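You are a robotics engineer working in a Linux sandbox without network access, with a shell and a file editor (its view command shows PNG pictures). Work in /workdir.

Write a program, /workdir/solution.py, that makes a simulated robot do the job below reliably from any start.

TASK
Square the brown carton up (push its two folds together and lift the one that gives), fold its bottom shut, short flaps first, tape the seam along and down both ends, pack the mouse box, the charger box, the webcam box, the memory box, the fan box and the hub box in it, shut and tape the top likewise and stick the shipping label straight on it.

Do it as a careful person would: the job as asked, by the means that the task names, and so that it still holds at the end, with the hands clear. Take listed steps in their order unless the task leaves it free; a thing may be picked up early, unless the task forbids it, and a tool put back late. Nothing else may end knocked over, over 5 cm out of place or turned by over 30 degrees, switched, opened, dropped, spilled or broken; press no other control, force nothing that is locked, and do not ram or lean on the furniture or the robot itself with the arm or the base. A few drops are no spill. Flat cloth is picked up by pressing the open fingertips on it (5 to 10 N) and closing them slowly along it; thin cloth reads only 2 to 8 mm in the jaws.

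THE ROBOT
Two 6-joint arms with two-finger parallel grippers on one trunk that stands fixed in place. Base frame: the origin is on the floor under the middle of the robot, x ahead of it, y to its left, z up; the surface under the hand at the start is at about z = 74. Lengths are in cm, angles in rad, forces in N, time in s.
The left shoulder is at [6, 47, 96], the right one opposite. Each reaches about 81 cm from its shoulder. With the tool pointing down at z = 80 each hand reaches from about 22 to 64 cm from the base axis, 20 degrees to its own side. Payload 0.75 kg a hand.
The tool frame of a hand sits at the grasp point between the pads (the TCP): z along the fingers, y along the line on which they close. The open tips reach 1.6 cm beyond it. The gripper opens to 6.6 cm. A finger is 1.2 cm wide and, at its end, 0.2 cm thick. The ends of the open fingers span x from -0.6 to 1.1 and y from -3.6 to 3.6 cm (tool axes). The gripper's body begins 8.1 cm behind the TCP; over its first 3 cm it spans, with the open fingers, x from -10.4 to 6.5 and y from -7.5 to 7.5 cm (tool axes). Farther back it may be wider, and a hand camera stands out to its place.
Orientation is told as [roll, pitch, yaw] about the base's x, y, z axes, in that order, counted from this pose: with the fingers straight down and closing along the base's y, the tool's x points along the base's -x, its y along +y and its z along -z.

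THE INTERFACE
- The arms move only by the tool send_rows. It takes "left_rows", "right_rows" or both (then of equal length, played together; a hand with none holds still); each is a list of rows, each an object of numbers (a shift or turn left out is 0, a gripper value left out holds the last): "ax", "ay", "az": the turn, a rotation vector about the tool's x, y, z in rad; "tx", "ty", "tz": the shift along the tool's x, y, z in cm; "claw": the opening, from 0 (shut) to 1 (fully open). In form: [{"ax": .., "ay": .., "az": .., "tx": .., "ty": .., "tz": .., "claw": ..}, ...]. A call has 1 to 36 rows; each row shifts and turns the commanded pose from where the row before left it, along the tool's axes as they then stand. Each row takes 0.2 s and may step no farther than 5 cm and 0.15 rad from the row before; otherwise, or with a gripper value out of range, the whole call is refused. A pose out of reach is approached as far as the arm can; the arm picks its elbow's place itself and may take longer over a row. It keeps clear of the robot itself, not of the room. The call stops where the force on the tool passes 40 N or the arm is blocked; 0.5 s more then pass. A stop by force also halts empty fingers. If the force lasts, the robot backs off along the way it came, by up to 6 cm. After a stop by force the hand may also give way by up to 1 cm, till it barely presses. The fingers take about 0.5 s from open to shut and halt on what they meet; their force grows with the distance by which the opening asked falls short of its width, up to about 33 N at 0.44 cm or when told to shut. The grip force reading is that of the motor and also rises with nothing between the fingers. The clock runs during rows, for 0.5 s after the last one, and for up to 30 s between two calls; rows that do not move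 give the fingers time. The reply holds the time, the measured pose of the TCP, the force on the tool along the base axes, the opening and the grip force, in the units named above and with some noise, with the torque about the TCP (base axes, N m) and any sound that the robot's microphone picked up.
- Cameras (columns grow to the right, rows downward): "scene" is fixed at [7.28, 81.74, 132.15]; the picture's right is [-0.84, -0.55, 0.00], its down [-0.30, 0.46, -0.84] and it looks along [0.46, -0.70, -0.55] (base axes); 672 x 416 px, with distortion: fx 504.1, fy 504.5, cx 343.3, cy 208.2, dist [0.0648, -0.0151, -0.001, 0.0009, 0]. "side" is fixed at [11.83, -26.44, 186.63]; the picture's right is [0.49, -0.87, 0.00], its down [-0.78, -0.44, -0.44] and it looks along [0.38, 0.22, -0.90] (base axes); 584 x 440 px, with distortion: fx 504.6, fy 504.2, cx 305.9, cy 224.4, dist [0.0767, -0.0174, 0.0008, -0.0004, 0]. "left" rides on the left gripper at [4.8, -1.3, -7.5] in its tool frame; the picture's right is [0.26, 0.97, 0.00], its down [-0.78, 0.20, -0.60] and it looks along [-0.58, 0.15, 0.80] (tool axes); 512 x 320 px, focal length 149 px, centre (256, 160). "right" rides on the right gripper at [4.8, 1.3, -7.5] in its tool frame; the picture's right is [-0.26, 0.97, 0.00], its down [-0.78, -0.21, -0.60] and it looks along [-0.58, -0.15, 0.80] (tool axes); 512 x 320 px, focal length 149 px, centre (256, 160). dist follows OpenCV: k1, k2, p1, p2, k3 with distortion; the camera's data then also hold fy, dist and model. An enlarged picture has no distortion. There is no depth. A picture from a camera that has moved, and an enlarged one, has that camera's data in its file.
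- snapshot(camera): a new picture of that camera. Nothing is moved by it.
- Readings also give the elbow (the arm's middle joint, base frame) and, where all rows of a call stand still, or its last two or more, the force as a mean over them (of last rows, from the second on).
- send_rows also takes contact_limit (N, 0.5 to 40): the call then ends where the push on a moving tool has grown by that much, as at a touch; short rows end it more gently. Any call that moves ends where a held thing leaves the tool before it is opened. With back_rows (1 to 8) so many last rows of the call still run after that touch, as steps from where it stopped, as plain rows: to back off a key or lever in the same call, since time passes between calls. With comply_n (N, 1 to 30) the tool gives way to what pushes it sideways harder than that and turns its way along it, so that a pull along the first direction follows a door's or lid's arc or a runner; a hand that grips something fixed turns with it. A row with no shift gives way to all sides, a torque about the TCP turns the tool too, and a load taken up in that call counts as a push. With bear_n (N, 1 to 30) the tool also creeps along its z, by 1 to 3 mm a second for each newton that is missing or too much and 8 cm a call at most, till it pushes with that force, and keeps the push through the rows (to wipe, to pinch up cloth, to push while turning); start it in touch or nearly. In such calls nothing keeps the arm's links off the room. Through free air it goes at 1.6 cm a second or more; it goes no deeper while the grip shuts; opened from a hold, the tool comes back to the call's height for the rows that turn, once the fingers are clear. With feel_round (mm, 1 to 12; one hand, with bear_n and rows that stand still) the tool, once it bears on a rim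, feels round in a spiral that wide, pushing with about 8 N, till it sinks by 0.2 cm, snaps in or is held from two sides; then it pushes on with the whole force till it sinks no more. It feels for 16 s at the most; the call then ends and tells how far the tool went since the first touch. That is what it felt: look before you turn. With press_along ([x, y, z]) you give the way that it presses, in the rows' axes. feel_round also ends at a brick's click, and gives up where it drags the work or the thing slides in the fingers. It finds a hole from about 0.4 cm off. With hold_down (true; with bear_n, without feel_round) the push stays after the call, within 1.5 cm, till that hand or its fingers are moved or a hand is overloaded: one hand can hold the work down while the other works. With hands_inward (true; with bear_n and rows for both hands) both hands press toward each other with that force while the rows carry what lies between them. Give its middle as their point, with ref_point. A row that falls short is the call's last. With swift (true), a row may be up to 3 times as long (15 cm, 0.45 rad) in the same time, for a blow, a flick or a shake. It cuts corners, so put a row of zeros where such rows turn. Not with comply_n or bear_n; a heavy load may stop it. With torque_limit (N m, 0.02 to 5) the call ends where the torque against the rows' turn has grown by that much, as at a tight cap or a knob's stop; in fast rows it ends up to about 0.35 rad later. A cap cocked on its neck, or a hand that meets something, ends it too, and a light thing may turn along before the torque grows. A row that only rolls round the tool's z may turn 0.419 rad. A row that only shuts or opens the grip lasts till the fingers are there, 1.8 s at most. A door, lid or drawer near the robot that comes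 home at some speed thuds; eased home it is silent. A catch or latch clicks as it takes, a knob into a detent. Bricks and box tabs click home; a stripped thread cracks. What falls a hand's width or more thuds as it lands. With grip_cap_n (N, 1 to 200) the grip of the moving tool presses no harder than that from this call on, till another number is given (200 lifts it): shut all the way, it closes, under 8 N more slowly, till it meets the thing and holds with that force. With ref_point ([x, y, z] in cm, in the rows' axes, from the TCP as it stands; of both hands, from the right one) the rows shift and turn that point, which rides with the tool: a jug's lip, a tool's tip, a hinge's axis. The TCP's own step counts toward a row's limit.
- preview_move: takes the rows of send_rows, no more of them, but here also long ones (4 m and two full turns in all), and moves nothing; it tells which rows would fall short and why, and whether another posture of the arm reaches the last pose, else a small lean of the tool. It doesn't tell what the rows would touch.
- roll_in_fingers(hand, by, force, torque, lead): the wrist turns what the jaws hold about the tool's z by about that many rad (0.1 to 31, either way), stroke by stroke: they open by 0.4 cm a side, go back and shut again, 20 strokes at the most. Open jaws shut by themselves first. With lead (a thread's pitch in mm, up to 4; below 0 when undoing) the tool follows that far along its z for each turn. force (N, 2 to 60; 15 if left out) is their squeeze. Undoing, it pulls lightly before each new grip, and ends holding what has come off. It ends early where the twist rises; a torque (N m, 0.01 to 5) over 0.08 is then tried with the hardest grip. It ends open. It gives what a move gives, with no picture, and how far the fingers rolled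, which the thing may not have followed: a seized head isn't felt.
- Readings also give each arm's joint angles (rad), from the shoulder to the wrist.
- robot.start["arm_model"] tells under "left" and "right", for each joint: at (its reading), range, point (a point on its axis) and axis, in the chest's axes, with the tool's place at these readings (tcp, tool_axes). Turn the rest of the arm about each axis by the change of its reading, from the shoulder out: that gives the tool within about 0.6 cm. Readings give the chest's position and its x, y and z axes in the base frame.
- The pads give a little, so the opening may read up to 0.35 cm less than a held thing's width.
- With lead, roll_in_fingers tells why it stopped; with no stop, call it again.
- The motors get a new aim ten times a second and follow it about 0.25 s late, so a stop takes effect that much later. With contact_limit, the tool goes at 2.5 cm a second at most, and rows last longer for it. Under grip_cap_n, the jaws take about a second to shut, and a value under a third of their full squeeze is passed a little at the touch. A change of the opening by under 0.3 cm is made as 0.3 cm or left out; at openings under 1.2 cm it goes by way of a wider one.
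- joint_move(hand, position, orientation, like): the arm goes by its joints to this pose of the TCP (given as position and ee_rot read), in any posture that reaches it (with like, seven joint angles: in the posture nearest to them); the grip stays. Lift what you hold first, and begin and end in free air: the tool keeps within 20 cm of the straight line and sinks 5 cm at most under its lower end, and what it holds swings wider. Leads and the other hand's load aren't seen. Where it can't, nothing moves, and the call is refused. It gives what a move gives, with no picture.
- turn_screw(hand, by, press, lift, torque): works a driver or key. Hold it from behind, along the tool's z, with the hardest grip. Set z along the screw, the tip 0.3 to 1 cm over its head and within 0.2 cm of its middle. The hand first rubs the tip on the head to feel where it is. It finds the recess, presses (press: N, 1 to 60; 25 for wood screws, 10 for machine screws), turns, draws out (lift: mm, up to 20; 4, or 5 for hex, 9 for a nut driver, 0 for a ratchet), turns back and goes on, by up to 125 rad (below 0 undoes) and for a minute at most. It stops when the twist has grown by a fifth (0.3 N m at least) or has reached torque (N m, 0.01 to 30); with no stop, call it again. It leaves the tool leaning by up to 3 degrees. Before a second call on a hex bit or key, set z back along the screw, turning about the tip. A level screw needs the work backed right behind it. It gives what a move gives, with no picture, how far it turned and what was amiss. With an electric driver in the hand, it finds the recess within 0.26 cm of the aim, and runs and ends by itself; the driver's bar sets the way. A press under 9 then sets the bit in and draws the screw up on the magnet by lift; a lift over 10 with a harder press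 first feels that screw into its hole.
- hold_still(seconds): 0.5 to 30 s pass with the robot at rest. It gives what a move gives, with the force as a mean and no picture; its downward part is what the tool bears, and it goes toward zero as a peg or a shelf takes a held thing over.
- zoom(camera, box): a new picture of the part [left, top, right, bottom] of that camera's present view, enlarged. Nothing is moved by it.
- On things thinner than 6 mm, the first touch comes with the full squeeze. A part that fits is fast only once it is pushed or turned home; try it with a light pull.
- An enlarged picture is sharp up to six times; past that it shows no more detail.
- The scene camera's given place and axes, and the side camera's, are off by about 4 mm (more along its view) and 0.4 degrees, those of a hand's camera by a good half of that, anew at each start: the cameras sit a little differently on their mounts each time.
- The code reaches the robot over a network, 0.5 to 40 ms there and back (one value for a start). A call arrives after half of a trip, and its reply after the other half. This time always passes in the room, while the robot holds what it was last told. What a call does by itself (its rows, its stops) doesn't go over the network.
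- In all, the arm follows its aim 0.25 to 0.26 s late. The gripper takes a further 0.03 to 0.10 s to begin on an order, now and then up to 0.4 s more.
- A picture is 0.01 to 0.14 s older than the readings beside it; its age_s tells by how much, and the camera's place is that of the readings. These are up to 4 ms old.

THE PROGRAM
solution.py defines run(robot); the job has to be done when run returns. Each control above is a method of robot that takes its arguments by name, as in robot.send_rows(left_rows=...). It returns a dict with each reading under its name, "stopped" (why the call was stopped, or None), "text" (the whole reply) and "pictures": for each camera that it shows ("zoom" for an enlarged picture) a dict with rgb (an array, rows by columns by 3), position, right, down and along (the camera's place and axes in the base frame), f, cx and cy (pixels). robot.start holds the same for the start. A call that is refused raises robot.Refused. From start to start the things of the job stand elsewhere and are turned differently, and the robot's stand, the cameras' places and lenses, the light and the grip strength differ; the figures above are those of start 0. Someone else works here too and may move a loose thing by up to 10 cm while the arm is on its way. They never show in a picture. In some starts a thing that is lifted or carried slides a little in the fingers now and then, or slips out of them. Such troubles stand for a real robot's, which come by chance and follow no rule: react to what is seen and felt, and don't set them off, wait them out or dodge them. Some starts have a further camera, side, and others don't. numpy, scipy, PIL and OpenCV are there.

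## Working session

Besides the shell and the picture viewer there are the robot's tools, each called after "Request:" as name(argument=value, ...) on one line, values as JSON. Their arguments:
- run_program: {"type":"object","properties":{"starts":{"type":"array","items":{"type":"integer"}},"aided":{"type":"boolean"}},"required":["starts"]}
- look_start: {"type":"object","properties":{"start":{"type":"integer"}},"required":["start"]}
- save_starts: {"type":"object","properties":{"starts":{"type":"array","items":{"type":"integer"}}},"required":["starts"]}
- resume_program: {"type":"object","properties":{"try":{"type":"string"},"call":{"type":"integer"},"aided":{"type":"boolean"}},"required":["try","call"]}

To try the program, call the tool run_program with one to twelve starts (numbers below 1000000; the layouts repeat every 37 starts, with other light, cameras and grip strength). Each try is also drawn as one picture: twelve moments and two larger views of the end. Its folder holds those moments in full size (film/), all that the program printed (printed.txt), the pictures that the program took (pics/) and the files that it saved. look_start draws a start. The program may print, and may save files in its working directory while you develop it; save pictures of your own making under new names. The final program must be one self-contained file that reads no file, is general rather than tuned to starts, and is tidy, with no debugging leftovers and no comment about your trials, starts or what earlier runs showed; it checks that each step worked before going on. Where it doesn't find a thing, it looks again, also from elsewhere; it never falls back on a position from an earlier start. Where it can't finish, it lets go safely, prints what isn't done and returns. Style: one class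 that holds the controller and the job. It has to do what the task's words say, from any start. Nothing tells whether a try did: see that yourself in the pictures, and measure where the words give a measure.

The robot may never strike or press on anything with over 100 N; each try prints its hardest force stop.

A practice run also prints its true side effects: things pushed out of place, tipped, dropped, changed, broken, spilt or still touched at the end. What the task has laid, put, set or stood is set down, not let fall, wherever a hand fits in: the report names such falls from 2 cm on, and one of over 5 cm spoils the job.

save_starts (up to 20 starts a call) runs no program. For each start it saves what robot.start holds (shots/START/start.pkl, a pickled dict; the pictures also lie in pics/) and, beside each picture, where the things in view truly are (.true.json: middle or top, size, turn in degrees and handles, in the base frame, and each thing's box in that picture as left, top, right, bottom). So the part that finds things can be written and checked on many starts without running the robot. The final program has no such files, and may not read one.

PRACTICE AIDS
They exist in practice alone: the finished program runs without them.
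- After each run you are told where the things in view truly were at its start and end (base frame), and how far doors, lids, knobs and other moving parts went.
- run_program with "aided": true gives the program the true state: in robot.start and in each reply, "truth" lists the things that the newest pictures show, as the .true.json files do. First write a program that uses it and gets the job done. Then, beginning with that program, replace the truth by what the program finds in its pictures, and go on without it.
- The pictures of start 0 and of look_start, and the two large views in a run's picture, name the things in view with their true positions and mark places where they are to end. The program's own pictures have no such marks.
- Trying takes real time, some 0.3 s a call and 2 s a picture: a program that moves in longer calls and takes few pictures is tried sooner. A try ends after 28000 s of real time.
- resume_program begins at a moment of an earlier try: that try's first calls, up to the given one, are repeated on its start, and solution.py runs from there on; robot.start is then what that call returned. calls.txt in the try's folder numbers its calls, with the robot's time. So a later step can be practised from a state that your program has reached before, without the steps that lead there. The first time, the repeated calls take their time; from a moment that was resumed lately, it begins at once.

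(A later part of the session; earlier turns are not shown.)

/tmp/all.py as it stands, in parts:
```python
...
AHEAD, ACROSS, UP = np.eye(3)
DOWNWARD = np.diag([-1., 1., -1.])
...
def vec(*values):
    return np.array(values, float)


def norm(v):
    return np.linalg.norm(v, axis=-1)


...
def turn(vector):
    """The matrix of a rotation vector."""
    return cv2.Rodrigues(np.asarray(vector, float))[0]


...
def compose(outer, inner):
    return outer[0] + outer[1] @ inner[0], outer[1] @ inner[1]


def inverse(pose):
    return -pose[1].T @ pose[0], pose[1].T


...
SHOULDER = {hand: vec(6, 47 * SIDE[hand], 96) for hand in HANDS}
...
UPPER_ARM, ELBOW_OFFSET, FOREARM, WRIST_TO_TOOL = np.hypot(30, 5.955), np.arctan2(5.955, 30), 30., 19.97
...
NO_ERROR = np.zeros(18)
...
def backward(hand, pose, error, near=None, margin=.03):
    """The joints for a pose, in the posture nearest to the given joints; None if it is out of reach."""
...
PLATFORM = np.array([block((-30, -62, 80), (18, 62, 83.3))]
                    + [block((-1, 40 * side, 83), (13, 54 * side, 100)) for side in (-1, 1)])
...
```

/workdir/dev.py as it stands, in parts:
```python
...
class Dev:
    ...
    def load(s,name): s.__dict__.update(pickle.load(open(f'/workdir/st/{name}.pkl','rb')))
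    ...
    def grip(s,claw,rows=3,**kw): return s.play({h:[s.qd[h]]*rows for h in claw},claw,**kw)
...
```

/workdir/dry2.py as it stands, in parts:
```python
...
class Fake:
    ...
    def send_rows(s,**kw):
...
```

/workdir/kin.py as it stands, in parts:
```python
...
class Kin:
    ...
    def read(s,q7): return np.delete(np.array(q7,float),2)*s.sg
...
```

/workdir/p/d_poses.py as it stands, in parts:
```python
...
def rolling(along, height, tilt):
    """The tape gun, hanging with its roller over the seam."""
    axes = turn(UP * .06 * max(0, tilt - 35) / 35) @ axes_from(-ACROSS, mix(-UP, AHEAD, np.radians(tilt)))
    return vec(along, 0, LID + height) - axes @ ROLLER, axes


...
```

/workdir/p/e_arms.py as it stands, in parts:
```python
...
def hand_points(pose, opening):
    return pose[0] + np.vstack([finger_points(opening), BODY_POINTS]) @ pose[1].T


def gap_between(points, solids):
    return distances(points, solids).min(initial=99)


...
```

View /workdir/v/m.png

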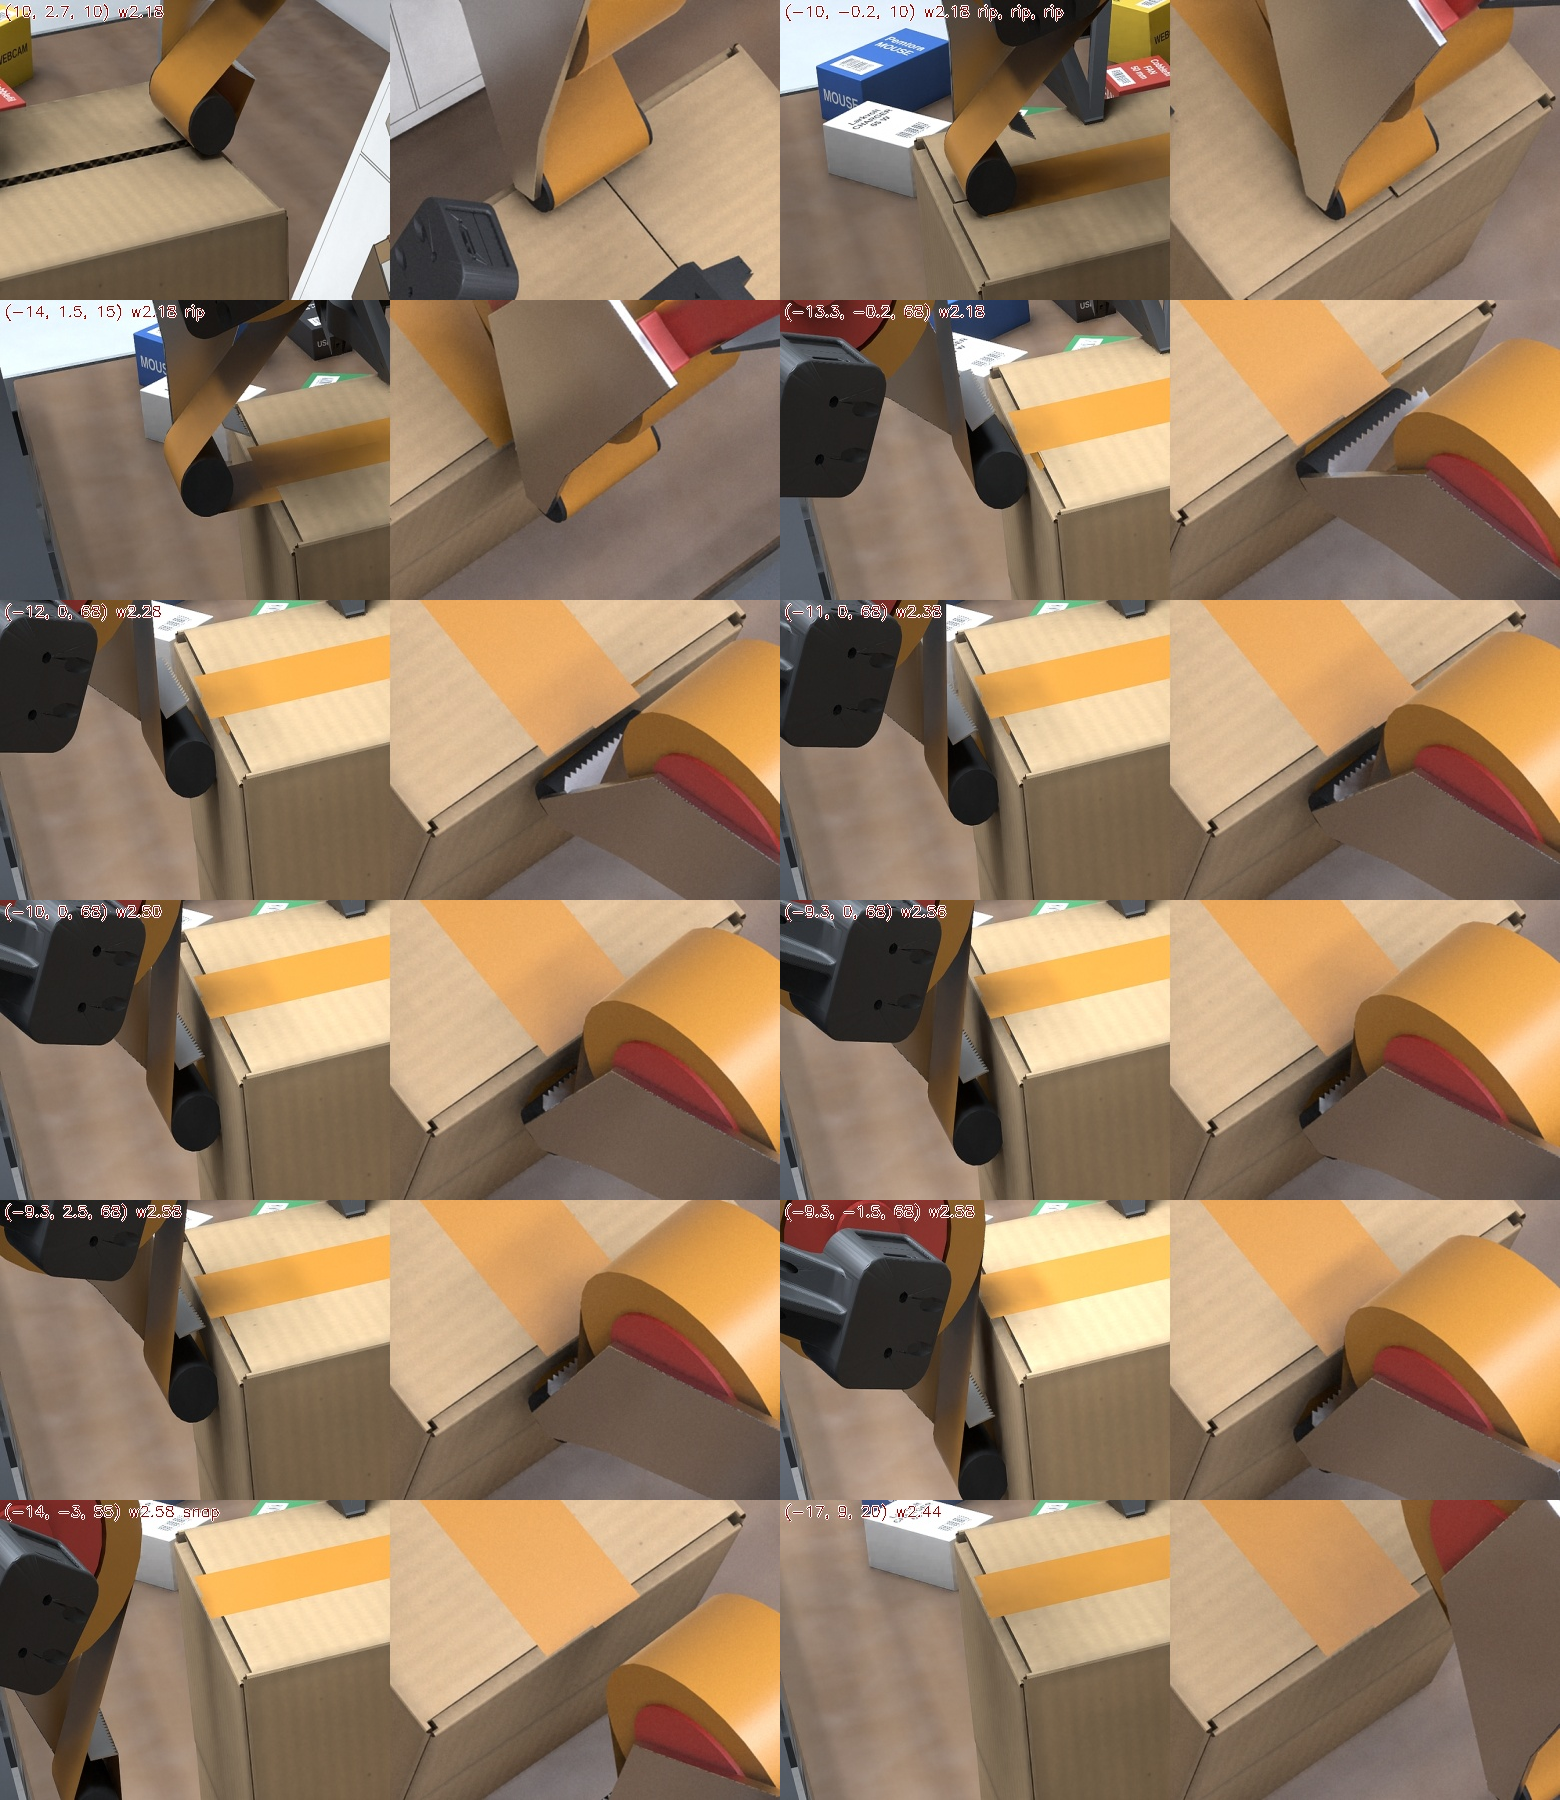

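```bash
cd /workdir && head -5 runs/076_start7/calls.txt | cut -c1-250; grep -n "finger_force" dev.py job.py s_*.py | head -5; python3 - <<'E'
import pickle,re
for st in (0,4,7,11,1000):
    d=pickle.load(open(f'/workdir/shots/{st}/start.pkl','rb')); print(st,[k for k in d], re.findall(r'.{60}grip.{80}',d.get('text',''))[:2])
E
for d in $(ls -d runs/0[0-6]*_start*); do f=$(cat $d/log.txt $d/printed.txt 2>/dev/null | grep -oE "w [0-9.]+ (f|g|ff)[ =]?[0-9.]+" | sort -k4 -n | tail -1); [ -n "$f" ] && echo $d $f; done | tail -30
```

```text
1 0.8 s joint_move
2 1.5 s joint_move
3 3.7 s send_rows
4 8.4 s send_rows
5 8.4 s zoom
0 ['stopped', 'text', 't', 'left_position', 'left_ee_rot', 'left_force', 'left_torque', 'left_width', 'left_finger_force', 'left_joint angles', 'left_elbow', 'right_position', 'right_ee_rot', 'right_force', 'right_torque', 'right_width', 'right_finger_force', 'right_joint angles', 'right_elbow', 'chest position', 'chest axes', 'pictures', 'arm_model'] []
4 ['stopped', 'text', 't', 'left_position', 'left_ee_rot', 'left_force', 'left_torque', 'left_width', 'left_finger_force', 'left_joint angles', 'left_elbow', 'right_position', 'right_ee_rot', 'right_force', 'right_torque', 'right_width', 'right_finger_force', 'right_joint angles', 'right_elbow', 'chest position', 'chest axes', 'pictures', 'arm_model'] []
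7 ['stopped', 'text', 't', 'left_position', 'left_ee_rot', 'left_force', 'left_torque', 'left_width', 'left_finger_force', 'left_joint angles', 'left_elbow', 'right_position', 'right_ee_rot', 'right_force', 'right_torque', 'right_width', 'right_finger_force', 'right_joint angles', 'right_elbow', 'chest position', 'chest axes', 'pictures', 'arm_model'] []
11 ['stopped', 'text', 't', 'left_position', 'left_ee_rot', 'left_force', 'left_torque', 'left_width', 'left_finger_force', 'left_joint angles', 'left_elbow', 'right_position', 'right_ee_rot', 'right_force', 'right_torque', 'right_width', 'right_finger_force', 'right_joint angles', 'right_elbow', 'chest position', 'chest axes', 'pictures', 'arm_model'] []
1000 ['stopped', 'text', 't', 'left_position', 'left_ee_rot', 'left_force', 'left_torque', 'left_width', 'left_finger_force', 'left_joint angles', 'left_elbow', 'right_position', 'right_ee_rot', 'right_force', 'right_torque', 'right_width', 'right_finger_force', 'right_joint angles', 'right_elbow', 'chest position', 'chest axes', 'pictures', 'arm_model'] []
```

```bash
cd /workdir && cat > solution.py <<'E'
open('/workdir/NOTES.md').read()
def run(robot):
    r=robot.send_rows(left_rows=[{'claw':0.}]*5,right_rows=[{'claw':0.}]*5)
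    r=robot.hold_still(seconds=1)
    print('G',r['left_finger_force'],r['right_finger_force'],r['left_width'])
E
```

```text
(no output)
```

Request:
run_program(starts=[1,2,3,4,7,8,11,13])

```text
start 1: the program ran to its end; ended at 3 s after 2 calls; force stops 0; side effects: none; picture: runs/077_start1/film.png
truly, at the start (base frame, cm): brown carton middle [38.3, 0.1, 74.2], turned -60.0 degrees; mouse box middle [47.7, 19.9, 75.9], turned -99.0 degrees; brown carton inside top [34.4, -2.1, 82.3], turned -60.0 degrees; charger box middle [48.5, 30.9, 75.7], turned -175.0 degrees; webcam box middle [62.9, 34.0, 76.3], turned 23.0 degrees; memory box middle [32.7, 25.1, 75.0], turned -41.0 degrees; fan box middle [37.7, 43.3, 75.2], turned -104.0 degrees; hub box middle [58.2, 22.9, 75.2], turned 21.0 degrees; shipping label middle [49.6, -48.4, 81.5], turned -85.0 degrees; brown carton left bottom flap middle [29.2, -1.6, 74.8], turned to 0.0 degrees (shut 90.0, open 0.0); brown carton front bottom flap middle [30.3, -4.4, 74.2], turned to 0.0 degrees (shut 90.0, open 0.0); brown carton left wall middle [36.8, 2.7, 74.8], turned to 2.0 degrees (shut 90.0, open 0.0); brown carton back bottom flap middle [38.2, -18.3, 75.1], turned to 0.0 degrees (shut 90.0, open 0.0); brown carton left top flap middle [44.4, 7.1, 74.8], turned to 0.0 degrees (shut 90.0, open 0.0); brown carton back wall middle [46.2, -13.8, 75.1], turned to 178.0 degrees (shut 90.0, open 0.0); brown carton front top flap middle [46.2, 4.6, 74.2], turned to 0.0 degrees (shut 90.0, open 0.0)
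truly, at the end (base frame, cm): brown carton middle [38.3, 0.1, 74.2], turned -60.0 degrees; mouse box middle [47.7, 19.9, 75.9], turned -99.0 degrees; brown carton inside top [34.4, -2.1, 82.3], turned -60.0 degrees; charger box middle [48.5, 30.9, 75.7], turned -175.0 degrees; webcam box middle [62.9, 34.0, 76.3], turned 23.0 degrees; memory box middle [32.7, 25.1, 75.0], turned -41.0 degrees; fan box middle [37.7, 43.3, 75.2], turned -104.0 degrees; hub box middle [58.2, 22.9, 75.2], turned 21.0 degrees; shipping label middle [49.6, -48.4, 81.5], turned -85.0 degrees; brown carton left bottom flap middle [29.2, -1.6, 74.8], turned to 0.0 degrees (shut 90.0, open 0.0); brown carton front bottom flap middle [30.3, -4.4, 74.2], turned to 0.0 degrees (shut 90.0, open 0.0); brown carton left wall middle [36.8, 2.7, 74.8], turned to 2.0 degrees (shut 90.0, open 0.0); brown carton back bottom flap middle [38.2, -18.3, 75.1], turned to 0.0 degrees (shut 90.0, open 0.0); brown carton left top flap middle [44.4, 7.1, 74.8], turned to 0.0 degrees (shut 90.0, open 0.0); brown carton back wall middle [46.2, -13.8, 75.1], turned to 178.0 degrees (shut 90.0, open 0.0); brown carton front top flap middle [46.2, 4.6, 74.2], turned to 0.0 degrees (shut 90.0, open 0.0)
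truly, parts that move: brown carton left bottom flap turns from 90 (shut) to 0 (open) degrees: 0 at the start, 0 to 0 on the way, 0 at the end; brown carton front bottom flap turns from 90 (shut) to 0 (open) degrees: 0 at the start, 0 to 0 on the way, 0 at the end; brown carton left wall turns from 90 (shut) to 0 (open) degrees: 2 at the start, 2 to 2 on the way, 2 at the end; brown carton back bottom flap turns from 90 (shut) to 0 (open) degrees: 0 at the start, 0 to 0 on the way, 0 at the end; brown carton left top flap turns from 90 (shut) to 0 (open) degrees: 0 at the start, 0 to 0 on the way, 0 at the end; brown carton back wall turns from 90 (shut) to 0 (open) degrees: 178 at the start, 178 to 178 on the way, 178 at the end; brown carton front top flap turns from 90 (shut) to 0 (open) degrees: 0 at the start, 0 to 0 on the way, 0 at the end
G 25.6 25.9 0.0

start 2: the program ran to its end; ended at 3 s after 2 calls; force stops 0; side effects: none; picture: runs/077_start2/film.png
truly, at the start (base frame, cm): brown carton middle [42.0, 12.6, 74.2], turned -89.0 degrees; mouse box middle [36.4, 30.5, 75.9], turned -1.0 degrees; brown carton inside top [37.5, 12.5, 82.3], turned -89.0 degrees; charger box middle [41.8, 40.4, 75.7], turned -80.0 degrees; webcam box middle [49.4, 29.5, 76.3], turned -32.0 degrees; memory box middle [69.6, 39.2, 75.0], turned 28.0 degrees; fan box middle [56.1, 42.7, 75.2], turned -35.0 degrees; hub box middle [61.8, 15.4, 75.2], turned 8.0 degrees; shipping label middle [57.3, -41.5, 81.5], turned -74.0 degrees; brown carton back bottom flap middle [33.1, -3.5, 75.1], turned to 0.0 degrees (shut 90.0, open 0.0); brown carton back wall middle [42.2, -3.4, 75.1], turned to 178.0 degrees (shut 90.0, open 0.0); brown carton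 back top flap middle [51.4, -3.2, 75.1], turned to 0.0 degrees (shut 90.0, open 0.0); brown carton front bottom flap middle [32.8, 12.5, 74.2], turned to 0.0 degrees (shut 90.0, open 0.0); red tape gun middle [45.2, -20.8, 76.9], turned -5.0 degrees; brown carton left bottom flap middle [33.2, 15.5, 74.8], turned to 0.0 degrees (shut 90.0, open 0.0); brown carton left wall middle [41.9, 15.6, 74.8], turned to 2.0 degrees (shut 90.0, open 0.0)
truly, at the end (base frame, cm): brown carton middle [42.0, 12.6, 74.2], turned -89.0 degrees; mouse box middle [36.4, 30.5, 75.9], turned -1.0 degrees; brown carton inside top [37.5, 12.5, 82.3], turned -89.0 degrees; charger box middle [41.8, 40.4, 75.7], turned -80.0 degrees; webcam box middle [49.4, 29.5, 76.3], turned -32.0 degrees; memory box middle [69.6, 39.2, 75.0], turned 28.0 degrees; fan box middle [56.1, 42.7, 75.2], turned -35.0 degrees; hub box middle [61.8, 15.4, 75.2], turned 8.0 degrees; shipping label middle [57.3, -41.5, 81.5], turned -74.0 degrees; brown carton back bottom flap middle [33.1, -3.5, 75.1], turned to 0.0 degrees (shut 90.0, open 0.0); brown carton back wall middle [42.2, -3.4, 75.1], turned to 178.0 degrees (shut 90.0, open 0.0); brown carton back top flap middle [51.4, -3.2, 75.1], turned to 0.0 degrees (shut 90.0, open 0.0); brown carton front bottom flap middle [32.8, 12.5, 74.2], turned to 0.0 degrees (shut 90.0, open 0.0); red tape gun middle [45.2, -20.8, 76.9], turned -5.0 degrees; brown carton left bottom flap middle [33.2, 15.5, 74.8], turned to 0.0 degrees (shut 90.0, open 0.0); brown carton left wall middle [41.9, 15.6, 74.8], turned to 2.0 degrees (shut 90.0, open 0.0)
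truly, parts that move: brown carton back bottom flap turns from 90 (shut) to 0 (open) degrees: 0 at the start, 0 to 0 on the way, 0 at the end; brown carton back wall turns from 90 (shut) to 0 (open) degrees: 178 at the start, 178 to 178 on the way, 178 at the end; brown carton back top flap turns from 90 (shut) to 0 (open) degrees: 0 at the start, 0 to 0 on the way, 0 at the end; brown carton front bottom flap turns from 90 (shut) to 0 (open) degrees: 0 at the start, 0 to 0 on the way, 0 at the end; brown carton left bottom flap turns from 90 (shut) to 0 (open) degrees: 0 at the start, 0 to 0 on the way, 0 at the end; brown carton left wall turns from 90 (shut) to 0 (open) degrees: 2 at the start, 2 to 2 on the way, 2 at the end
G 25.8 26.0 0.0

start 3: the program ran to its end; ended at 3 s after 2 calls; force stops 0; side effects: none; picture: runs/077_start3/film.png
truly, at the start (base frame, cm): brown carton middle [42.5, 5.9, 74.2], turned -77.0 degrees; mouse box middle [42.3, 24.4, 75.9], turned 79.0 degrees; brown carton inside top [38.2, 4.9, 82.3], turned -77.0 degrees; charger box middle [55.9, 46.9, 75.7], turned 85.0 degrees; webcam box middle [59.0, 33.6, 76.3], turned 60.0 degrees; memory box middle [46.5, 37.8, 75.0], turned -180.0 degrees; fan box middle [57.5, 20.2, 75.2], turned -49.0 degrees; hub box middle [35.9, 35.6, 75.2], turned -171.0 degrees; shipping label middle [61.4, -43.8, 81.5], turned -104.0 degrees; brown carton back bottom flap middle [37.2, -11.7, 75.1], turned to 0.0 degrees (shut 90.0, open 0.0); brown carton front bottom flap middle [33.6, 3.8, 74.2], turned to 0.0 degrees (shut 90.0, open 0.0); brown carton left bottom flap middle [33.3, 6.9, 74.8], turned to 0.0 degrees (shut 90.0, open 0.0); brown carton back wall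 middle [46.1, -9.7, 75.1], turned to 178.0 degrees (shut 90.0, open 0.0); brown carton left wall middle [41.9, 8.8, 74.8], turned to 2.0 degrees (shut 90.0, open 0.0); brown carton back top flap middle [55.0, -7.6, 75.1], turned to 0.0 degrees (shut 90.0, open 0.0); brown carton front top flap middle [51.4, 7.9, 74.2], turned to 0.0 degrees (shut 90.0, open 0.0)
truly, at the end (base frame, cm): brown carton middle [42.5, 5.9, 74.2], turned -77.0 degrees; mouse box middle [42.3, 24.4, 75.9], turned 79.0 degrees; brown carton inside top [38.2, 4.9, 82.3], turned -77.0 degrees; charger box middle [55.9, 46.9, 75.7], turned 85.0 degrees; webcam box middle [59.0, 33.6, 76.3], turned 60.0 degrees; memory box middle [46.5, 37.8, 75.0], turned -180.0 degrees; fan box middle [57.5, 20.2, 75.2], turned -49.0 degrees; hub box middle [35.9, 35.6, 75.2], turned -171.0 degrees; shipping label middle [61.4, -43.8, 81.5], turned -104.0 degrees; brown carton back bottom flap middle [37.2, -11.7, 75.1], turned to 0.0 degrees (shut 90.0, open 0.0); brown carton front bottom flap middle [33.6, 3.8, 74.2], turned to 0.0 degrees (shut 90.0, open 0.0); brown carton left bottom flap middle [33.3, 6.9, 74.8], turned to 0.0 degrees (shut 90.0, open 0.0); brown carton back wall middle [46.1, -9.7, 75.1], turned to 178.0 degrees (shut 90.0, open 0.0); brown carton left wall middle [41.9, 8.8, 74.8], turned to 2.0 degrees (shut 90.0, open 0.0); brown carton back top flap middle [55.0, -7.6, 75.1], turned to 0.0 degrees (shut 90.0, open 0.0); brown carton front top flap middle [51.4, 7.9, 74.2], turned to 0.0 degrees (shut 90.0, open 0.0)
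truly, parts that move: brown carton back bottom flap turns from 90 (shut) to 0 (open) degrees: 0 at the start, 0 to 0 on the way, 0 at the end; brown carton front bottom flap turns from 90 (shut) to 0 (open) degrees: 0 at the start, 0 to 0 on the way, 0 at the end; brown carton left bottom flap turns from 90 (shut) to 0 (open) degrees: 0 at the start, 0 to 0 on the way, 0 at the end; brown carton back wall turns from 90 (shut) to 0 (open) degrees: 178 at the start, 178 to 178 on the way, 178 at the end; brown carton left wall turns from 90 (shut) to 0 (open) degrees: 2 at the start, 2 to 2 on the way, 2 at the end; brown carton back top flap turns from 90 (shut) to 0 (open) degrees: 0 at the start, 0 to 0 on the way, 0 at the end; brown carton front top flap turns from 90 (shut) to 0 (open) degrees: 0 at the start, 0 to 0 on the way, 0 at the end
G 23.7 23.8 0.0

start 4: the program ran to its end; ended at 4 s after 2 calls; force stops 0; side effects: none; picture: runs/077_start4/film.png
truly, at the start (base frame, cm): brown carton middle [44.5, 1.3, 74.2], turned -91.0 degrees; mouse box middle [33.2, 18.3, 75.9], turned -71.0 degrees; brown carton inside top [40.0, 1.3, 82.3], turned -91.0 degrees; charger box middle [42.4, 34.0, 75.7], turned -69.0 degrees; webcam box middle [63.4, 16.1, 76.3], turned -46.0 degrees; memory box middle [45.3, 21.3, 75.0], turned 156.0 degrees; fan box middle [65.4, -11.1, 75.2], turned 79.0 degrees; hub box middle [55.2, 27.7, 75.2], turned -3.0 degrees; shipping label middle [64.2, -56.7, 81.5], turned -97.0 degrees; brown carton back bottom flap middle [35.2, -14.6, 75.1], turned to 0.0 degrees (shut 90.0, open 0.0); brown carton back wall middle [44.3, -14.7, 75.1], turned to 178.0 degrees (shut 90.0, open 0.0); brown carton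 front bottom flap middle [35.3, 1.4, 74.2], turned to 0.0 degrees (shut 90.0, open 0.0); brown carton left bottom flap middle [35.8, 4.4, 74.8], turned to 0.0 degrees (shut 90.0, open 0.0); brown carton left wall middle [44.5, 4.3, 74.8], turned to 2.0 degrees (shut 90.0, open 0.0); brown carton back top flap middle [53.4, -14.8, 75.1], turned to 0.0 degrees (shut 90.0, open 0.0); brown carton left top flap middle [53.3, 4.2, 74.8], turned to 0.0 degrees (shut 90.0, open 0.0)
truly, at the end (base frame, cm): brown carton middle [44.5, 1.3, 74.2], turned -91.0 degrees; mouse box middle [33.2, 18.3, 75.9], turned -71.0 degrees; brown carton inside top [40.0, 1.3, 82.3], turned -91.0 degrees; charger box middle [42.4, 34.0, 75.7], turned -69.0 degrees; webcam box middle [63.4, 16.1, 76.3], turned -46.0 degrees; memory box middle [45.3, 21.3, 75.0], turned 156.0 degrees; fan box middle [65.4, -11.1, 75.2], turned 79.0 degrees; hub box middle [55.2, 27.7, 75.2], turned -3.0 degrees; shipping label middle [64.2, -56.7, 81.5], turned -97.0 degrees; brown carton back bottom flap middle [35.2, -14.6, 75.1], turned to 0.0 degrees (shut 90.0, open 0.0); brown carton back wall middle [44.3, -14.7, 75.1], turned to 178.0 degrees (shut 90.0, open 0.0); brown carton front bottom flap middle [35.3, 1.4, 74.2], turned to 0.0 degrees (shut 90.0, open 0.0); brown carton left bottom flap middle [35.8, 4.4, 74.8], turned to 0.0 degrees (shut 90.0, open 0.0); brown carton left wall middle [44.5, 4.3, 74.8], turned to 2.0 degrees (shut 90.0, open 0.0); brown carton back top flap middle [53.4, -14.8, 75.1], turned to 0.0 degrees (shut 90.0, open 0.0); brown carton left top flap middle [53.3, 4.2, 74.8], turned to 0.0 degrees (shut 90.0, open 0.0)
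truly, parts that move: brown carton back bottom flap turns from 90 (shut) to 0 (open) degrees: 0 at the start, 0 to 0 on the way, 0 at the end; brown carton back wall turns from 90 (shut) to 0 (open) degrees: 178 at the start, 178 to 178 on the way, 178 at the end; brown carton front bottom flap turns from 90 (shut) to 0 (open) degrees: 0 at the start, 0 to 0 on the way, 0 at the end; brown carton left bottom flap turns from 90 (shut) to 0 (open) degrees: 0 at the start, 0 to 0 on the way, 0 at the end; brown carton left wall turns from 90 (shut) to 0 (open) degrees: 2 at the start, 2 to 2 on the way, 2 at the end; brown carton back top flap turns from 90 (shut) to 0 (open) degrees: 0 at the start, 0 to 0 on the way, 0 at the end; brown carton left top flap turns from 90 (shut) to 0 (open) degrees: 0 at the start, 0 to 0 on the way, 0 at the end
G 25.5 24.0 0.0

start 7: the program ran to its end; ended at 4 s after 2 calls; force stops 0; side effects: none; picture: runs/077_start7/film.png
truly, at the start (base frame, cm): brown carton middle [38.3, 10.3, 74.2], turned -70.0 degrees; mouse box middle [47.7, 34.4, 75.9], turned -76.0 degrees; brown carton inside top [34.1, 8.8, 82.3], turned -70.0 degrees; charger box middle [32.4, 45.8, 75.7], turned 35.0 degrees; webcam box middle [61.7, 29.8, 76.3], turned -133.0 degrees; memory box middle [44.0, 44.7, 75.0], turned -122.0 degrees; fan box middle [53.6, 48.4, 75.2], turned -87.0 degrees; hub box middle [60.6, 19.7, 75.2], turned -98.0 degrees; shipping label middle [61.9, -39.9, 81.5], turned -82.0 degrees; brown carton front bottom flap middle [29.7, 7.3, 74.2], turned to 0.0 degrees (shut 90.0, open 0.0); brown carton left bottom flap middle [29.1, 10.2, 74.8], turned to 0.0 degrees (shut 90.0, open 0.0); brown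 carton back bottom flap middle [35.1, -7.8, 75.1], turned to 0.0 degrees (shut 90.0, open 0.0); brown carton left wall middle [37.3, 13.1, 74.8], turned to 2.0 degrees (shut 90.0, open 0.0); brown carton right bottom flap middle [36.4, -10.5, 74.5], turned to -0.0 degrees (shut 90.0, open 0.0); brown carton back wall middle [43.7, -4.8, 75.1], turned to 178.0 degrees (shut 90.0, open 0.0); brown carton right wall middle [44.7, -7.6, 74.5], turned to 2.0 degrees (shut 90.0, open 0.0)
truly, at the end (base frame, cm): brown carton middle [38.3, 10.3, 74.2], turned -70.0 degrees; mouse box middle [47.7, 34.4, 75.9], turned -76.0 degrees; brown carton inside top [34.1, 8.8, 82.3], turned -70.0 degrees; charger box middle [32.4, 45.8, 75.7], turned 35.0 degrees; webcam box middle [61.7, 29.8, 76.3], turned -133.0 degrees; memory box middle [44.0, 44.7, 75.0], turned -122.0 degrees; fan box middle [53.6, 48.4, 75.2], turned -87.0 degrees; hub box middle [60.6, 19.7, 75.2], turned -98.0 degrees; shipping label middle [61.9, -39.9, 81.5], turned -82.0 degrees; brown carton front bottom flap middle [29.7, 7.3, 74.2], turned to 0.0 degrees (shut 90.0, open 0.0); brown carton left bottom flap middle [29.1, 10.2, 74.8], turned to 0.0 degrees (shut 90.0, open 0.0); brown carton back bottom flap middle [35.1, -7.8, 75.1], turned to 0.0 degrees (shut 90.0, open 0.0); brown carton left wall middle [37.3, 13.1, 74.8], turned to 2.0 degrees (shut 90.0, open 0.0); brown carton right bottom flap middle [36.4, -10.5, 74.5], turned to -0.0 degrees (shut 90.0, open 0.0); brown carton back wall middle [43.7, -4.8, 75.1], turned to 178.0 degrees (shut 90.0, open 0.0); brown carton right wall middle [44.7, -7.6, 74.5], turned to 2.0 degrees (shut 90.0, open 0.0)
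truly, parts that move: brown carton front bottom flap turns from 90 (shut) to 0 (open) degrees: 0 at the start, 0 to 0 on the way, 0 at the end; brown carton left bottom flap turns from 90 (shut) to 0 (open) degrees: 0 at the start, 0 to 0 on the way, 0 at the end; brown carton back bottom flap turns from 90 (shut) to 0 (open) degrees: 0 at the start, 0 to 0 on the way, 0 at the end; brown carton left wall turns from 90 (shut) to 0 (open) degrees: 2 at the start, 2 to 2 on the way, 2 at the end; brown carton right bottom flap turns from 90 (shut) to 0 (open) degrees: -0 at the start, -0 to -0 on the way, -0 at the end; brown carton back wall turns from 90 (shut) to 0 (open) degrees: 178 at the start, 178 to 178 on the way, 178 at the end; brown carton right wall turns from 90 (shut) to 0 (open) degrees: 2 at the start, 2 to 2 on the way, 2 at the end
G 16.5 17.1 0.0

start 8: the program ran to its end; ended at 3 s after 2 calls; force stops 0; side effects: none; picture: runs/077_start8/film.png
truly, at the start (base frame, cm): brown carton middle [43.0, 8.0, 74.2], turned -90.0 degrees; mouse box middle [33.2, 27.2, 75.9], turned 12.0 degrees; brown carton inside top [38.5, 8.0, 82.3], turned -90.0 degrees; charger box middle [30.3, 40.2, 75.7], turned 48.0 degrees; webcam box middle [51.0, 28.0, 76.3], turned -36.0 degrees; memory box middle [66.5, 32.8, 75.0], turned 133.0 degrees; fan box middle [45.7, 41.0, 75.2], turned 129.0 degrees; hub box middle [63.4, 43.7, 75.2], turned 66.0 degrees; shipping label middle [53.5, -42.5, 81.5], turned -90.0 degrees; brown carton back bottom flap middle [33.9, -8.0, 75.1], turned to 0.0 degrees (shut 90.0, open 0.0); brown carton front bottom flap middle [33.9, 8.0, 74.2], turned to 0.0 degrees (shut 90.0, open 0.0); brown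 carton left bottom flap middle [34.3, 11.0, 74.8], turned to 0.0 degrees (shut 90.0, open 0.0); brown carton back wall middle [43.0, -8.0, 75.1], turned to 178.0 degrees (shut 90.0, open 0.0); brown carton left wall middle [43.0, 11.0, 74.8], turned to 2.0 degrees (shut 90.0, open 0.0); brown carton back top flap middle [52.1, -8.0, 75.1], turned to 0.0 degrees (shut 90.0, open 0.0); brown carton front top flap middle [52.1, 8.0, 74.2], turned to 0.0 degrees (shut 90.0, open 0.0)
truly, at the end (base frame, cm): brown carton middle [43.0, 8.0, 74.2], turned -90.0 degrees; mouse box middle [33.2, 27.2, 75.9], turned 12.0 degrees; brown carton inside top [38.5, 8.0, 82.3], turned -90.0 degrees; charger box middle [30.3, 40.2, 75.7], turned 48.0 degrees; webcam box middle [51.0, 28.0, 76.3], turned -36.0 degrees; memory box middle [66.5, 32.8, 75.0], turned 133.0 degrees; fan box middle [45.7, 41.0, 75.2], turned 129.0 degrees; hub box middle [63.4, 43.7, 75.2], turned 66.0 degrees; shipping label middle [53.5, -42.5, 81.5], turned -90.0 degrees; brown carton back bottom flap middle [33.9, -8.0, 75.1], turned to 0.0 degrees (shut 90.0, open 0.0); brown carton front bottom flap middle [33.9, 8.0, 74.2], turned to 0.0 degrees (shut 90.0, open 0.0); brown carton left bottom flap middle [34.3, 11.0, 74.8], turned to 0.0 degrees (shut 90.0, open 0.0); brown carton back wall middle [43.0, -8.0, 75.1], turned to 178.0 degrees (shut 90.0, open 0.0); brown carton left wall middle [43.0, 11.0, 74.8], turned to 2.0 degrees (shut 90.0, open 0.0); brown carton back top flap middle [52.1, -8.0, 75.1], turned to 0.0 degrees (shut 90.0, open 0.0); brown carton front top flap middle [52.1, 8.0, 74.2], turned to 0.0 degrees (shut 90.0, open 0.0)
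truly, parts that move: brown carton back bottom flap turns from 90 (shut) to 0 (open) degrees: 0 at the start, 0 to 0 on the way, 0 at the end; brown carton front bottom flap turns from 90 (shut) to 0 (open) degrees: 0 at the start, 0 to 0 on the way, 0 at the end; brown carton left bottom flap turns from 90 (shut) to 0 (open) degrees: 0 at the start, 0 to 0 on the way, 0 at the end; brown carton back wall turns from 90 (shut) to 0 (open) degrees: 178 at the start, 178 to 178 on the way, 178 at the end; brown carton left wall turns from 90 (shut) to 0 (open) degrees: 2 at the start, 2 to 2 on the way, 2 at the end; brown carton back top flap turns from 90 (shut) to 0 (open) degrees: 0 at the start, 0 to 0 on the way, 0 at the end; brown carton front top flap turns from 90 (shut) to 0 (open) degrees: 0 at the start, 0 to 0 on the way, 0 at the end
G 24.9 22.1 0.0

start 11: the program ran to its end; ended at 3 s after 2 calls; force stops 0; side effects: none; picture: runs/077_start11/film.png
truly, at the start (base frame, cm): brown carton middle [43.0, 13.0, 74.2], turned -90.0 degrees; mouse box middle [31.7, 37.5, 75.9], turned -166.0 degrees; brown carton inside top [38.5, 13.0, 82.3], turned -90.0 degrees; charger box middle [34.0, 50.0, 75.7], turned -77.0 degrees; webcam box middle [46.8, 29.4, 76.3], turned -106.0 degrees; memory box middle [62.6, 34.1, 75.0], turned -77.0 degrees; fan box middle [65.3, 11.9, 75.2], turned 164.0 degrees; hub box middle [56.7, 46.6, 75.2], turned -32.0 degrees; shipping label middle [53.5, -37.5, 81.5], turned -90.0 degrees; brown carton back bottom flap middle [33.9, -3.0, 75.1], turned to 0.0 degrees (shut 90.0, open 0.0); brown carton back wall middle [43.0, -3.0, 75.1], turned to 178.0 degrees (shut 90.0, open 0.0); brown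 carton back top flap middle [52.1, -3.0, 75.1], turned to 0.0 degrees (shut 90.0, open 0.0); brown carton front bottom flap middle [33.9, 13.0, 74.2], turned to 0.0 degrees (shut 90.0, open 0.0); brown carton left bottom flap middle [34.3, 16.0, 74.8], turned to 0.0 degrees (shut 90.0, open 0.0); brown carton left wall middle [43.0, 16.0, 74.8], turned to 2.0 degrees (shut 90.0, open 0.0); red tape gun middle [44.9, -22.5, 76.9], turned 0.0 degrees
truly, at the end (base frame, cm): brown carton middle [43.0, 13.0, 74.2], turned -90.0 degrees; mouse box middle [31.7, 37.5, 75.9], turned -166.0 degrees; brown carton inside top [38.5, 13.0, 82.3], turned -90.0 degrees; charger box middle [34.0, 50.0, 75.7], turned -77.0 degrees; webcam box middle [46.8, 29.4, 76.3], turned -106.0 degrees; memory box middle [62.6, 34.1, 75.0], turned -77.0 degrees; fan box middle [65.3, 11.9, 75.2], turned 164.0 degrees; hub box middle [56.7, 46.6, 75.2], turned -32.0 degrees; shipping label middle [53.5, -37.5, 81.5], turned -90.0 degrees; brown carton back bottom flap middle [33.9, -3.0, 75.1], turned to 0.0 degrees (shut 90.0, open 0.0); brown carton back wall middle [43.0, -3.0, 75.1], turned to 178.0 degrees (shut 90.0, open 0.0); brown carton back top flap middle [52.1, -3.0, 75.1], turned to 0.0 degrees (shut 90.0, open 0.0); brown carton front bottom flap middle [33.9, 13.0, 74.2], turned to 0.0 degrees (shut 90.0, open 0.0); brown carton left bottom flap middle [34.3, 16.0, 74.8], turned to 0.0 degrees (shut 90.0, open 0.0); brown carton left wall middle [43.0, 16.0, 74.8], turned to 2.0 degrees (shut 90.0, open 0.0); red tape gun middle [44.9, -22.5, 76.9], turned 0.0 degrees
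truly, parts that move: brown carton back bottom flap turns from 90 (shut) to 0 (open) degrees: 0 at the start, 0 to 0 on the way, 0 at the end; brown carton back wall turns from 90 (shut) to 0 (open) degrees: 178 at the start, 178 to 178 on the way, 178 at the end; brown carton back top flap turns from 90 (shut) to 0 (open) degrees: 0 at the start, 0 to 0 on the way, 0 at the end; brown carton front bottom flap turns from 90 (shut) to 0 (open) degrees: 0 at the start, 0 to 0 on the way, 0 at the end; brown carton left bottom flap turns from 90 (shut) to 0 (open) degrees: 0 at the start, 0 to 0 on the way, 0 at the end; brown carton left wall turns from 90 (shut) to 0 (open) degrees: 2 at the start, 2 to 2 on the way, 2 at the end
G 25.8 25.5 0.0

start 13: the program ran to its end; ended at 4 s after 2 calls; force stops 0; side effects: none; picture: runs/077_start13/film.png
truly, at the start (base frame, cm): brown carton middle [43.0, 13.0, 74.2], turned -90.0 degrees; mouse box middle [36.3, 51.5, 75.9], turned 82.0 degrees; brown carton inside top [38.5, 13.0, 82.3], turned -90.0 degrees; charger box middle [33.3, 34.2, 75.7], turned -180.0 degrees; webcam box middle [63.3, 13.4, 76.3], turned 50.0 degrees; memory box middle [54.4, 48.2, 75.0], turned 23.0 degrees; fan box middle [57.9, 30.4, 75.2], turned -148.0 degrees; hub box middle [66.3, 43.0, 75.2], turned 111.0 degrees; shipping label middle [53.5, -37.5, 81.5], turned -90.0 degrees; brown carton back bottom flap middle [33.9, -3.0, 75.1], turned to 0.0 degrees (shut 90.0, open 0.0); brown carton back wall middle [43.0, -3.0, 75.1], turned to 178.0 degrees (shut 90.0, open 0.0); brown carton front bottom flap middle [33.9, 13.0, 74.2], turned to 0.0 degrees (shut 90.0, open 0.0); brown carton left bottom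 flap middle [34.3, 16.0, 74.8], turned to 0.0 degrees (shut 90.0, open 0.0); brown carton left wall middle [43.0, 16.0, 74.8], turned to 2.0 degrees (shut 90.0, open 0.0); brown carton back top flap middle [52.1, -3.0, 75.1], turned to 0.0 degrees (shut 90.0, open 0.0); brown carton front top flap middle [52.1, 13.0, 74.2], turned to 0.0 degrees (shut 90.0, open 0.0)
truly, at the end (base frame, cm): brown carton middle [43.0, 13.0, 74.2], turned -90.0 degrees; mouse box middle [36.3, 51.5, 75.9], turned 82.0 degrees; brown carton inside top [38.5, 13.0, 82.3], turned -90.0 degrees; charger box middle [33.3, 34.2, 75.7], turned -180.0 degrees; webcam box middle [63.3, 13.4, 76.3], turned 50.0 degrees; memory box middle [54.4, 48.2, 75.0], turned 23.0 degrees; fan box middle [57.9, 30.4, 75.2], turned -148.0 degrees; hub box middle [66.3, 43.0, 75.2], turned 111.0 degrees; shipping label middle [53.5, -37.5, 81.5], turned -90.0 degrees; brown carton back bottom flap middle [33.9, -3.0, 75.1], turned to 0.0 degrees (shut 90.0, open 0.0); brown carton back wall middle [43.0, -3.0, 75.1], turned to 178.0 degrees (shut 90.0, open 0.0); brown carton front bottom flap middle [33.9, 13.0, 74.2], turned to 0.0 degrees (shut 90.0, open 0.0); brown carton left bottom flap middle [34.3, 16.0, 74.8], turned to 0.0 degrees (shut 90.0, open 0.0); brown carton left wall middle [43.0, 16.0, 74.8], turned to 2.0 degrees (shut 90.0, open 0.0); brown carton back top flap middle [52.1, -3.0, 75.1], turned to 0.0 degrees (shut 90.0, open 0.0); brown carton front top flap middle [52.1, 13.0, 74.2], turned to 0.0 degrees (shut 90.0, open 0.0)
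truly, parts that move: brown carton back bottom flap turns from 90 (shut) to 0 (open) degrees: 0 at the start, 0 to 0 on the way, 0 at the end; brown carton back wall turns from 90 (shut) to 0 (open) degrees: 178 at the start, 178 to 178 on the way, 178 at the end; brown carton front bottom flap turns from 90 (shut) to 0 (open) degrees: 0 at the start, 0 to 0 on the way, 0 at the end; brown carton left bottom flap turns from 90 (shut) to 0 (open) degrees: 0 at the start, 0 to 0 on the way, 0 at the end; brown carton left wall turns from 90 (shut) to 0 (open) degrees: 2 at the start, 2 to 2 on the way, 2 at the end; brown carton back top flap turns from 90 (shut) to 0 (open) degrees: 0 at the start, 0 to 0 on the way, 0 at the end; brown carton front top flap turns from 90 (shut) to 0 (open) degrees: 0 at the start, 0 to 0 on the way, 0 at the end
G 21.4 21.1 0.0
```

```bash
cd /workdir
cat > x/p1.py <<'E'
import glob,sys
exec(''.join(open(f).read()+'\n' for f in sorted(glob.glob('/workdir/p/[a-e]_*.py'))).split('class Packer')[0])
np.set_printoptions(precision=2,suppress=True,linewidth=170)
for cx,cy in ((38,-6),(37,-9)):
  for p in (0,30,40):
    G=vec(-4.8,-1.7,0),turn(-ACROSS*np.radians(p))@DOWNWARD
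    print('place',cx,cy,'pitch',p)
    for z in (87.1,79.2):
        out=[];near=None
        for st in ((13,-4,0),(9.5,-.5,0),(12.5,2.2,12),(0,0,10),(-10.5,-.5,10),(-13,0,68),(-10.5,-3,68),(-10.5,-3,78)):
            T=compose((vec(cx,cy,z),np.eye(3)),compose(rolling(*st),inverse(inverse(G))))
            q=backward(RIGHT,T,NO_ERROR,near,margin=-9); w=T[0]-WRIST_TO_TOOL*T[1][:,2]
            tq=1.53*norm((w-SHOULDER[RIGHT])[:2])+.85*norm((T[0]-SHOULDER[RIGHT])[:2])
            if q is not None: near=q
            gp=gap_between(np.vstack([hand_points(T,2),np.linspace(w,T[0],5)[:2]-4*UP]),PLATFORM)
            out.append('s%.0f t%.0f %s g%.1f'%(norm(w-SHOULDER[RIGHT]),tq,None if q is None else q[2:].round(1),min(gp,9)))
        print('  ',' | '.join(out[i] for i in (0,2,4,6,7)))
E
./px p1
```

```text
place 38 -6 pitch 0
   s54 t135 [1.1 1.7 1.2 1.3] g9.0 | s52 t125 [1.3 1.7 1.1 1.1] g9.0 | s34 t85 [2.2 2.  0.9 0.7] g9.0 | s21 t67 [ 2.6  2.7  1.1 -1. ] g8.1 | s20 t65 [ 2.6  2.8  1.2 -1.2] g5.3
   s53 t135 [1.2 1.8 1.2 1.1] g9.0 | s50 t125 [1.4 1.8 1.2 0.9] g9.0 | s31 t85 [2.3 2.2 1.1 0.4] g9.0 | s22 t67 [ 2.6  2.8  1.4 -1.1] g0.2 | s22 t65 [ 2.6  2.8  1.6 -1.4] g-1.3
place 38 -6 pitch 30
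   s58 t136 [0.8 1.  1.2 1.9] g9.0 | s55 t124 [1.  0.9 1.1 1.8] g9.0 | s40 t87 [1.9 0.9 0.6 1.8] g9.0 | s24 t69 [ 2.5  0.8 -0.8  1.4] g9.0 | s22 t68 [ 2.6  0.7 -1.1  1.4] g6.2
   s56 t136 [1.  1.1 1.1 1.6] g9.0 | s52 t124 [1.3 1.1 0.9 1.5] g9.0 | s35 t87 [2.1 1.3 0.5 1.3] g9.0 | s23 t69 [ 2.6  0.6 -1.1  1.7] g1.8 | s23 t68 [ 2.6  0.7 -1.4  1.7] g-1.6
place 38 -6 pitch 40
   s60 t138 [0.5 0.8 1.4 2.1] g9.0 | s57 t125 [0.9 0.7 1.2 2. ] g9.0 | s43 t89 [1.8 0.6 0.7 2.1] g9.0 | s26 t72 [ 2.4  1.2 -0.9  1.2] g9.0 | s25 t72 [ 2.5  1.1 -1.1  1.3] g6.5
   s57 t138 [0.9 0.8 1.2 1.9] g9.0 | s54 t125 [1.2 0.8 1.  1.8] g9.0 | s38 t89 [2.  0.8 0.5 1.9] g9.0 | s25 t72 [ 2.5  1.  -1.1  1.5] g2.3 | s25 t72 [ 2.5  1.  -1.3  1.5] g-1.4
place 37 -9 pitch 0
   s52 t129 [1.3 1.7 1.2 1.2] g9.0 | s50 t120 [1.4 1.7 1.2 1.1] g9.0 | s31 t78 [2.3 2.  1.  0.7] g9.0 | s18 t59 [ 2.7  2.7  1.1 -1. ] g6.9 | s17 t58 [ 2.8  2.8  1.3 -1.3] g5.3
   s51 t129 [1.3 1.8 1.3 1. ] g9.0 | s48 t120 [1.5 1.8 1.2 0.9] g9.0 | s28 t78 [2.4 2.2 1.1 0.4] g9.0 | s18 t59 [ 2.7  2.8  1.5 -1.2] g0.2 | s19 t58 [ 2.7  2.8  1.7 -1.4] g-1.3
place 37 -9 pitch 30
   s56 t131 [1.  1.  1.2 1.8] g9.0 | s53 t119 [1.2 1.  1.1 1.7] g9.0 | s38 t79 [2.  1.  0.7 1.7] g9.0 | s21 t62 [ 2.6  0.9 -0.9  1.4] g6.8 | s20 t61 [ 2.7  0.8 -1.1  1.4] g6.2
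   s53 t131 [1.2 1.1 1.1 1.6] g9.0 | s50 t119 [1.4 1.1 1.  1.4] g9.0 | s33 t79 [2.2 1.3 0.6 1.3] g9.0 | s20 t62 [ 2.7  0.7 -1.2  1.7] g1.8 | s20 t61 [ 2.7  0.7 -1.4  1.7] g-1.6
place 37 -9 pitch 40
   s58 t132 [0.8 0.8 1.3 2. ] g9.0 | s55 t119 [1.  0.7 1.2 1.9] g9.0 | s40 t81 [1.9 0.6 0.8 2.1] g9.0 | s24 t66 [ 2.5  1.2 -1.   1.2] g8.1 | s23 t65 [ 2.6  1.1 -1.2  1.3] g6.5
   s55 t132 [1.1 0.9 1.1 1.8] g9.0 | s51 t119 [1.3 0.8 1.  1.7] g9.0 | s35 t81 [2.1 0.8 0.6 1.8] g9.0 | s22 t66 [ 2.6  1.  -1.1  1.5] g2.3 | s23 t65 [ 2.6  1.  -1.4  1.6] g-1.4
```

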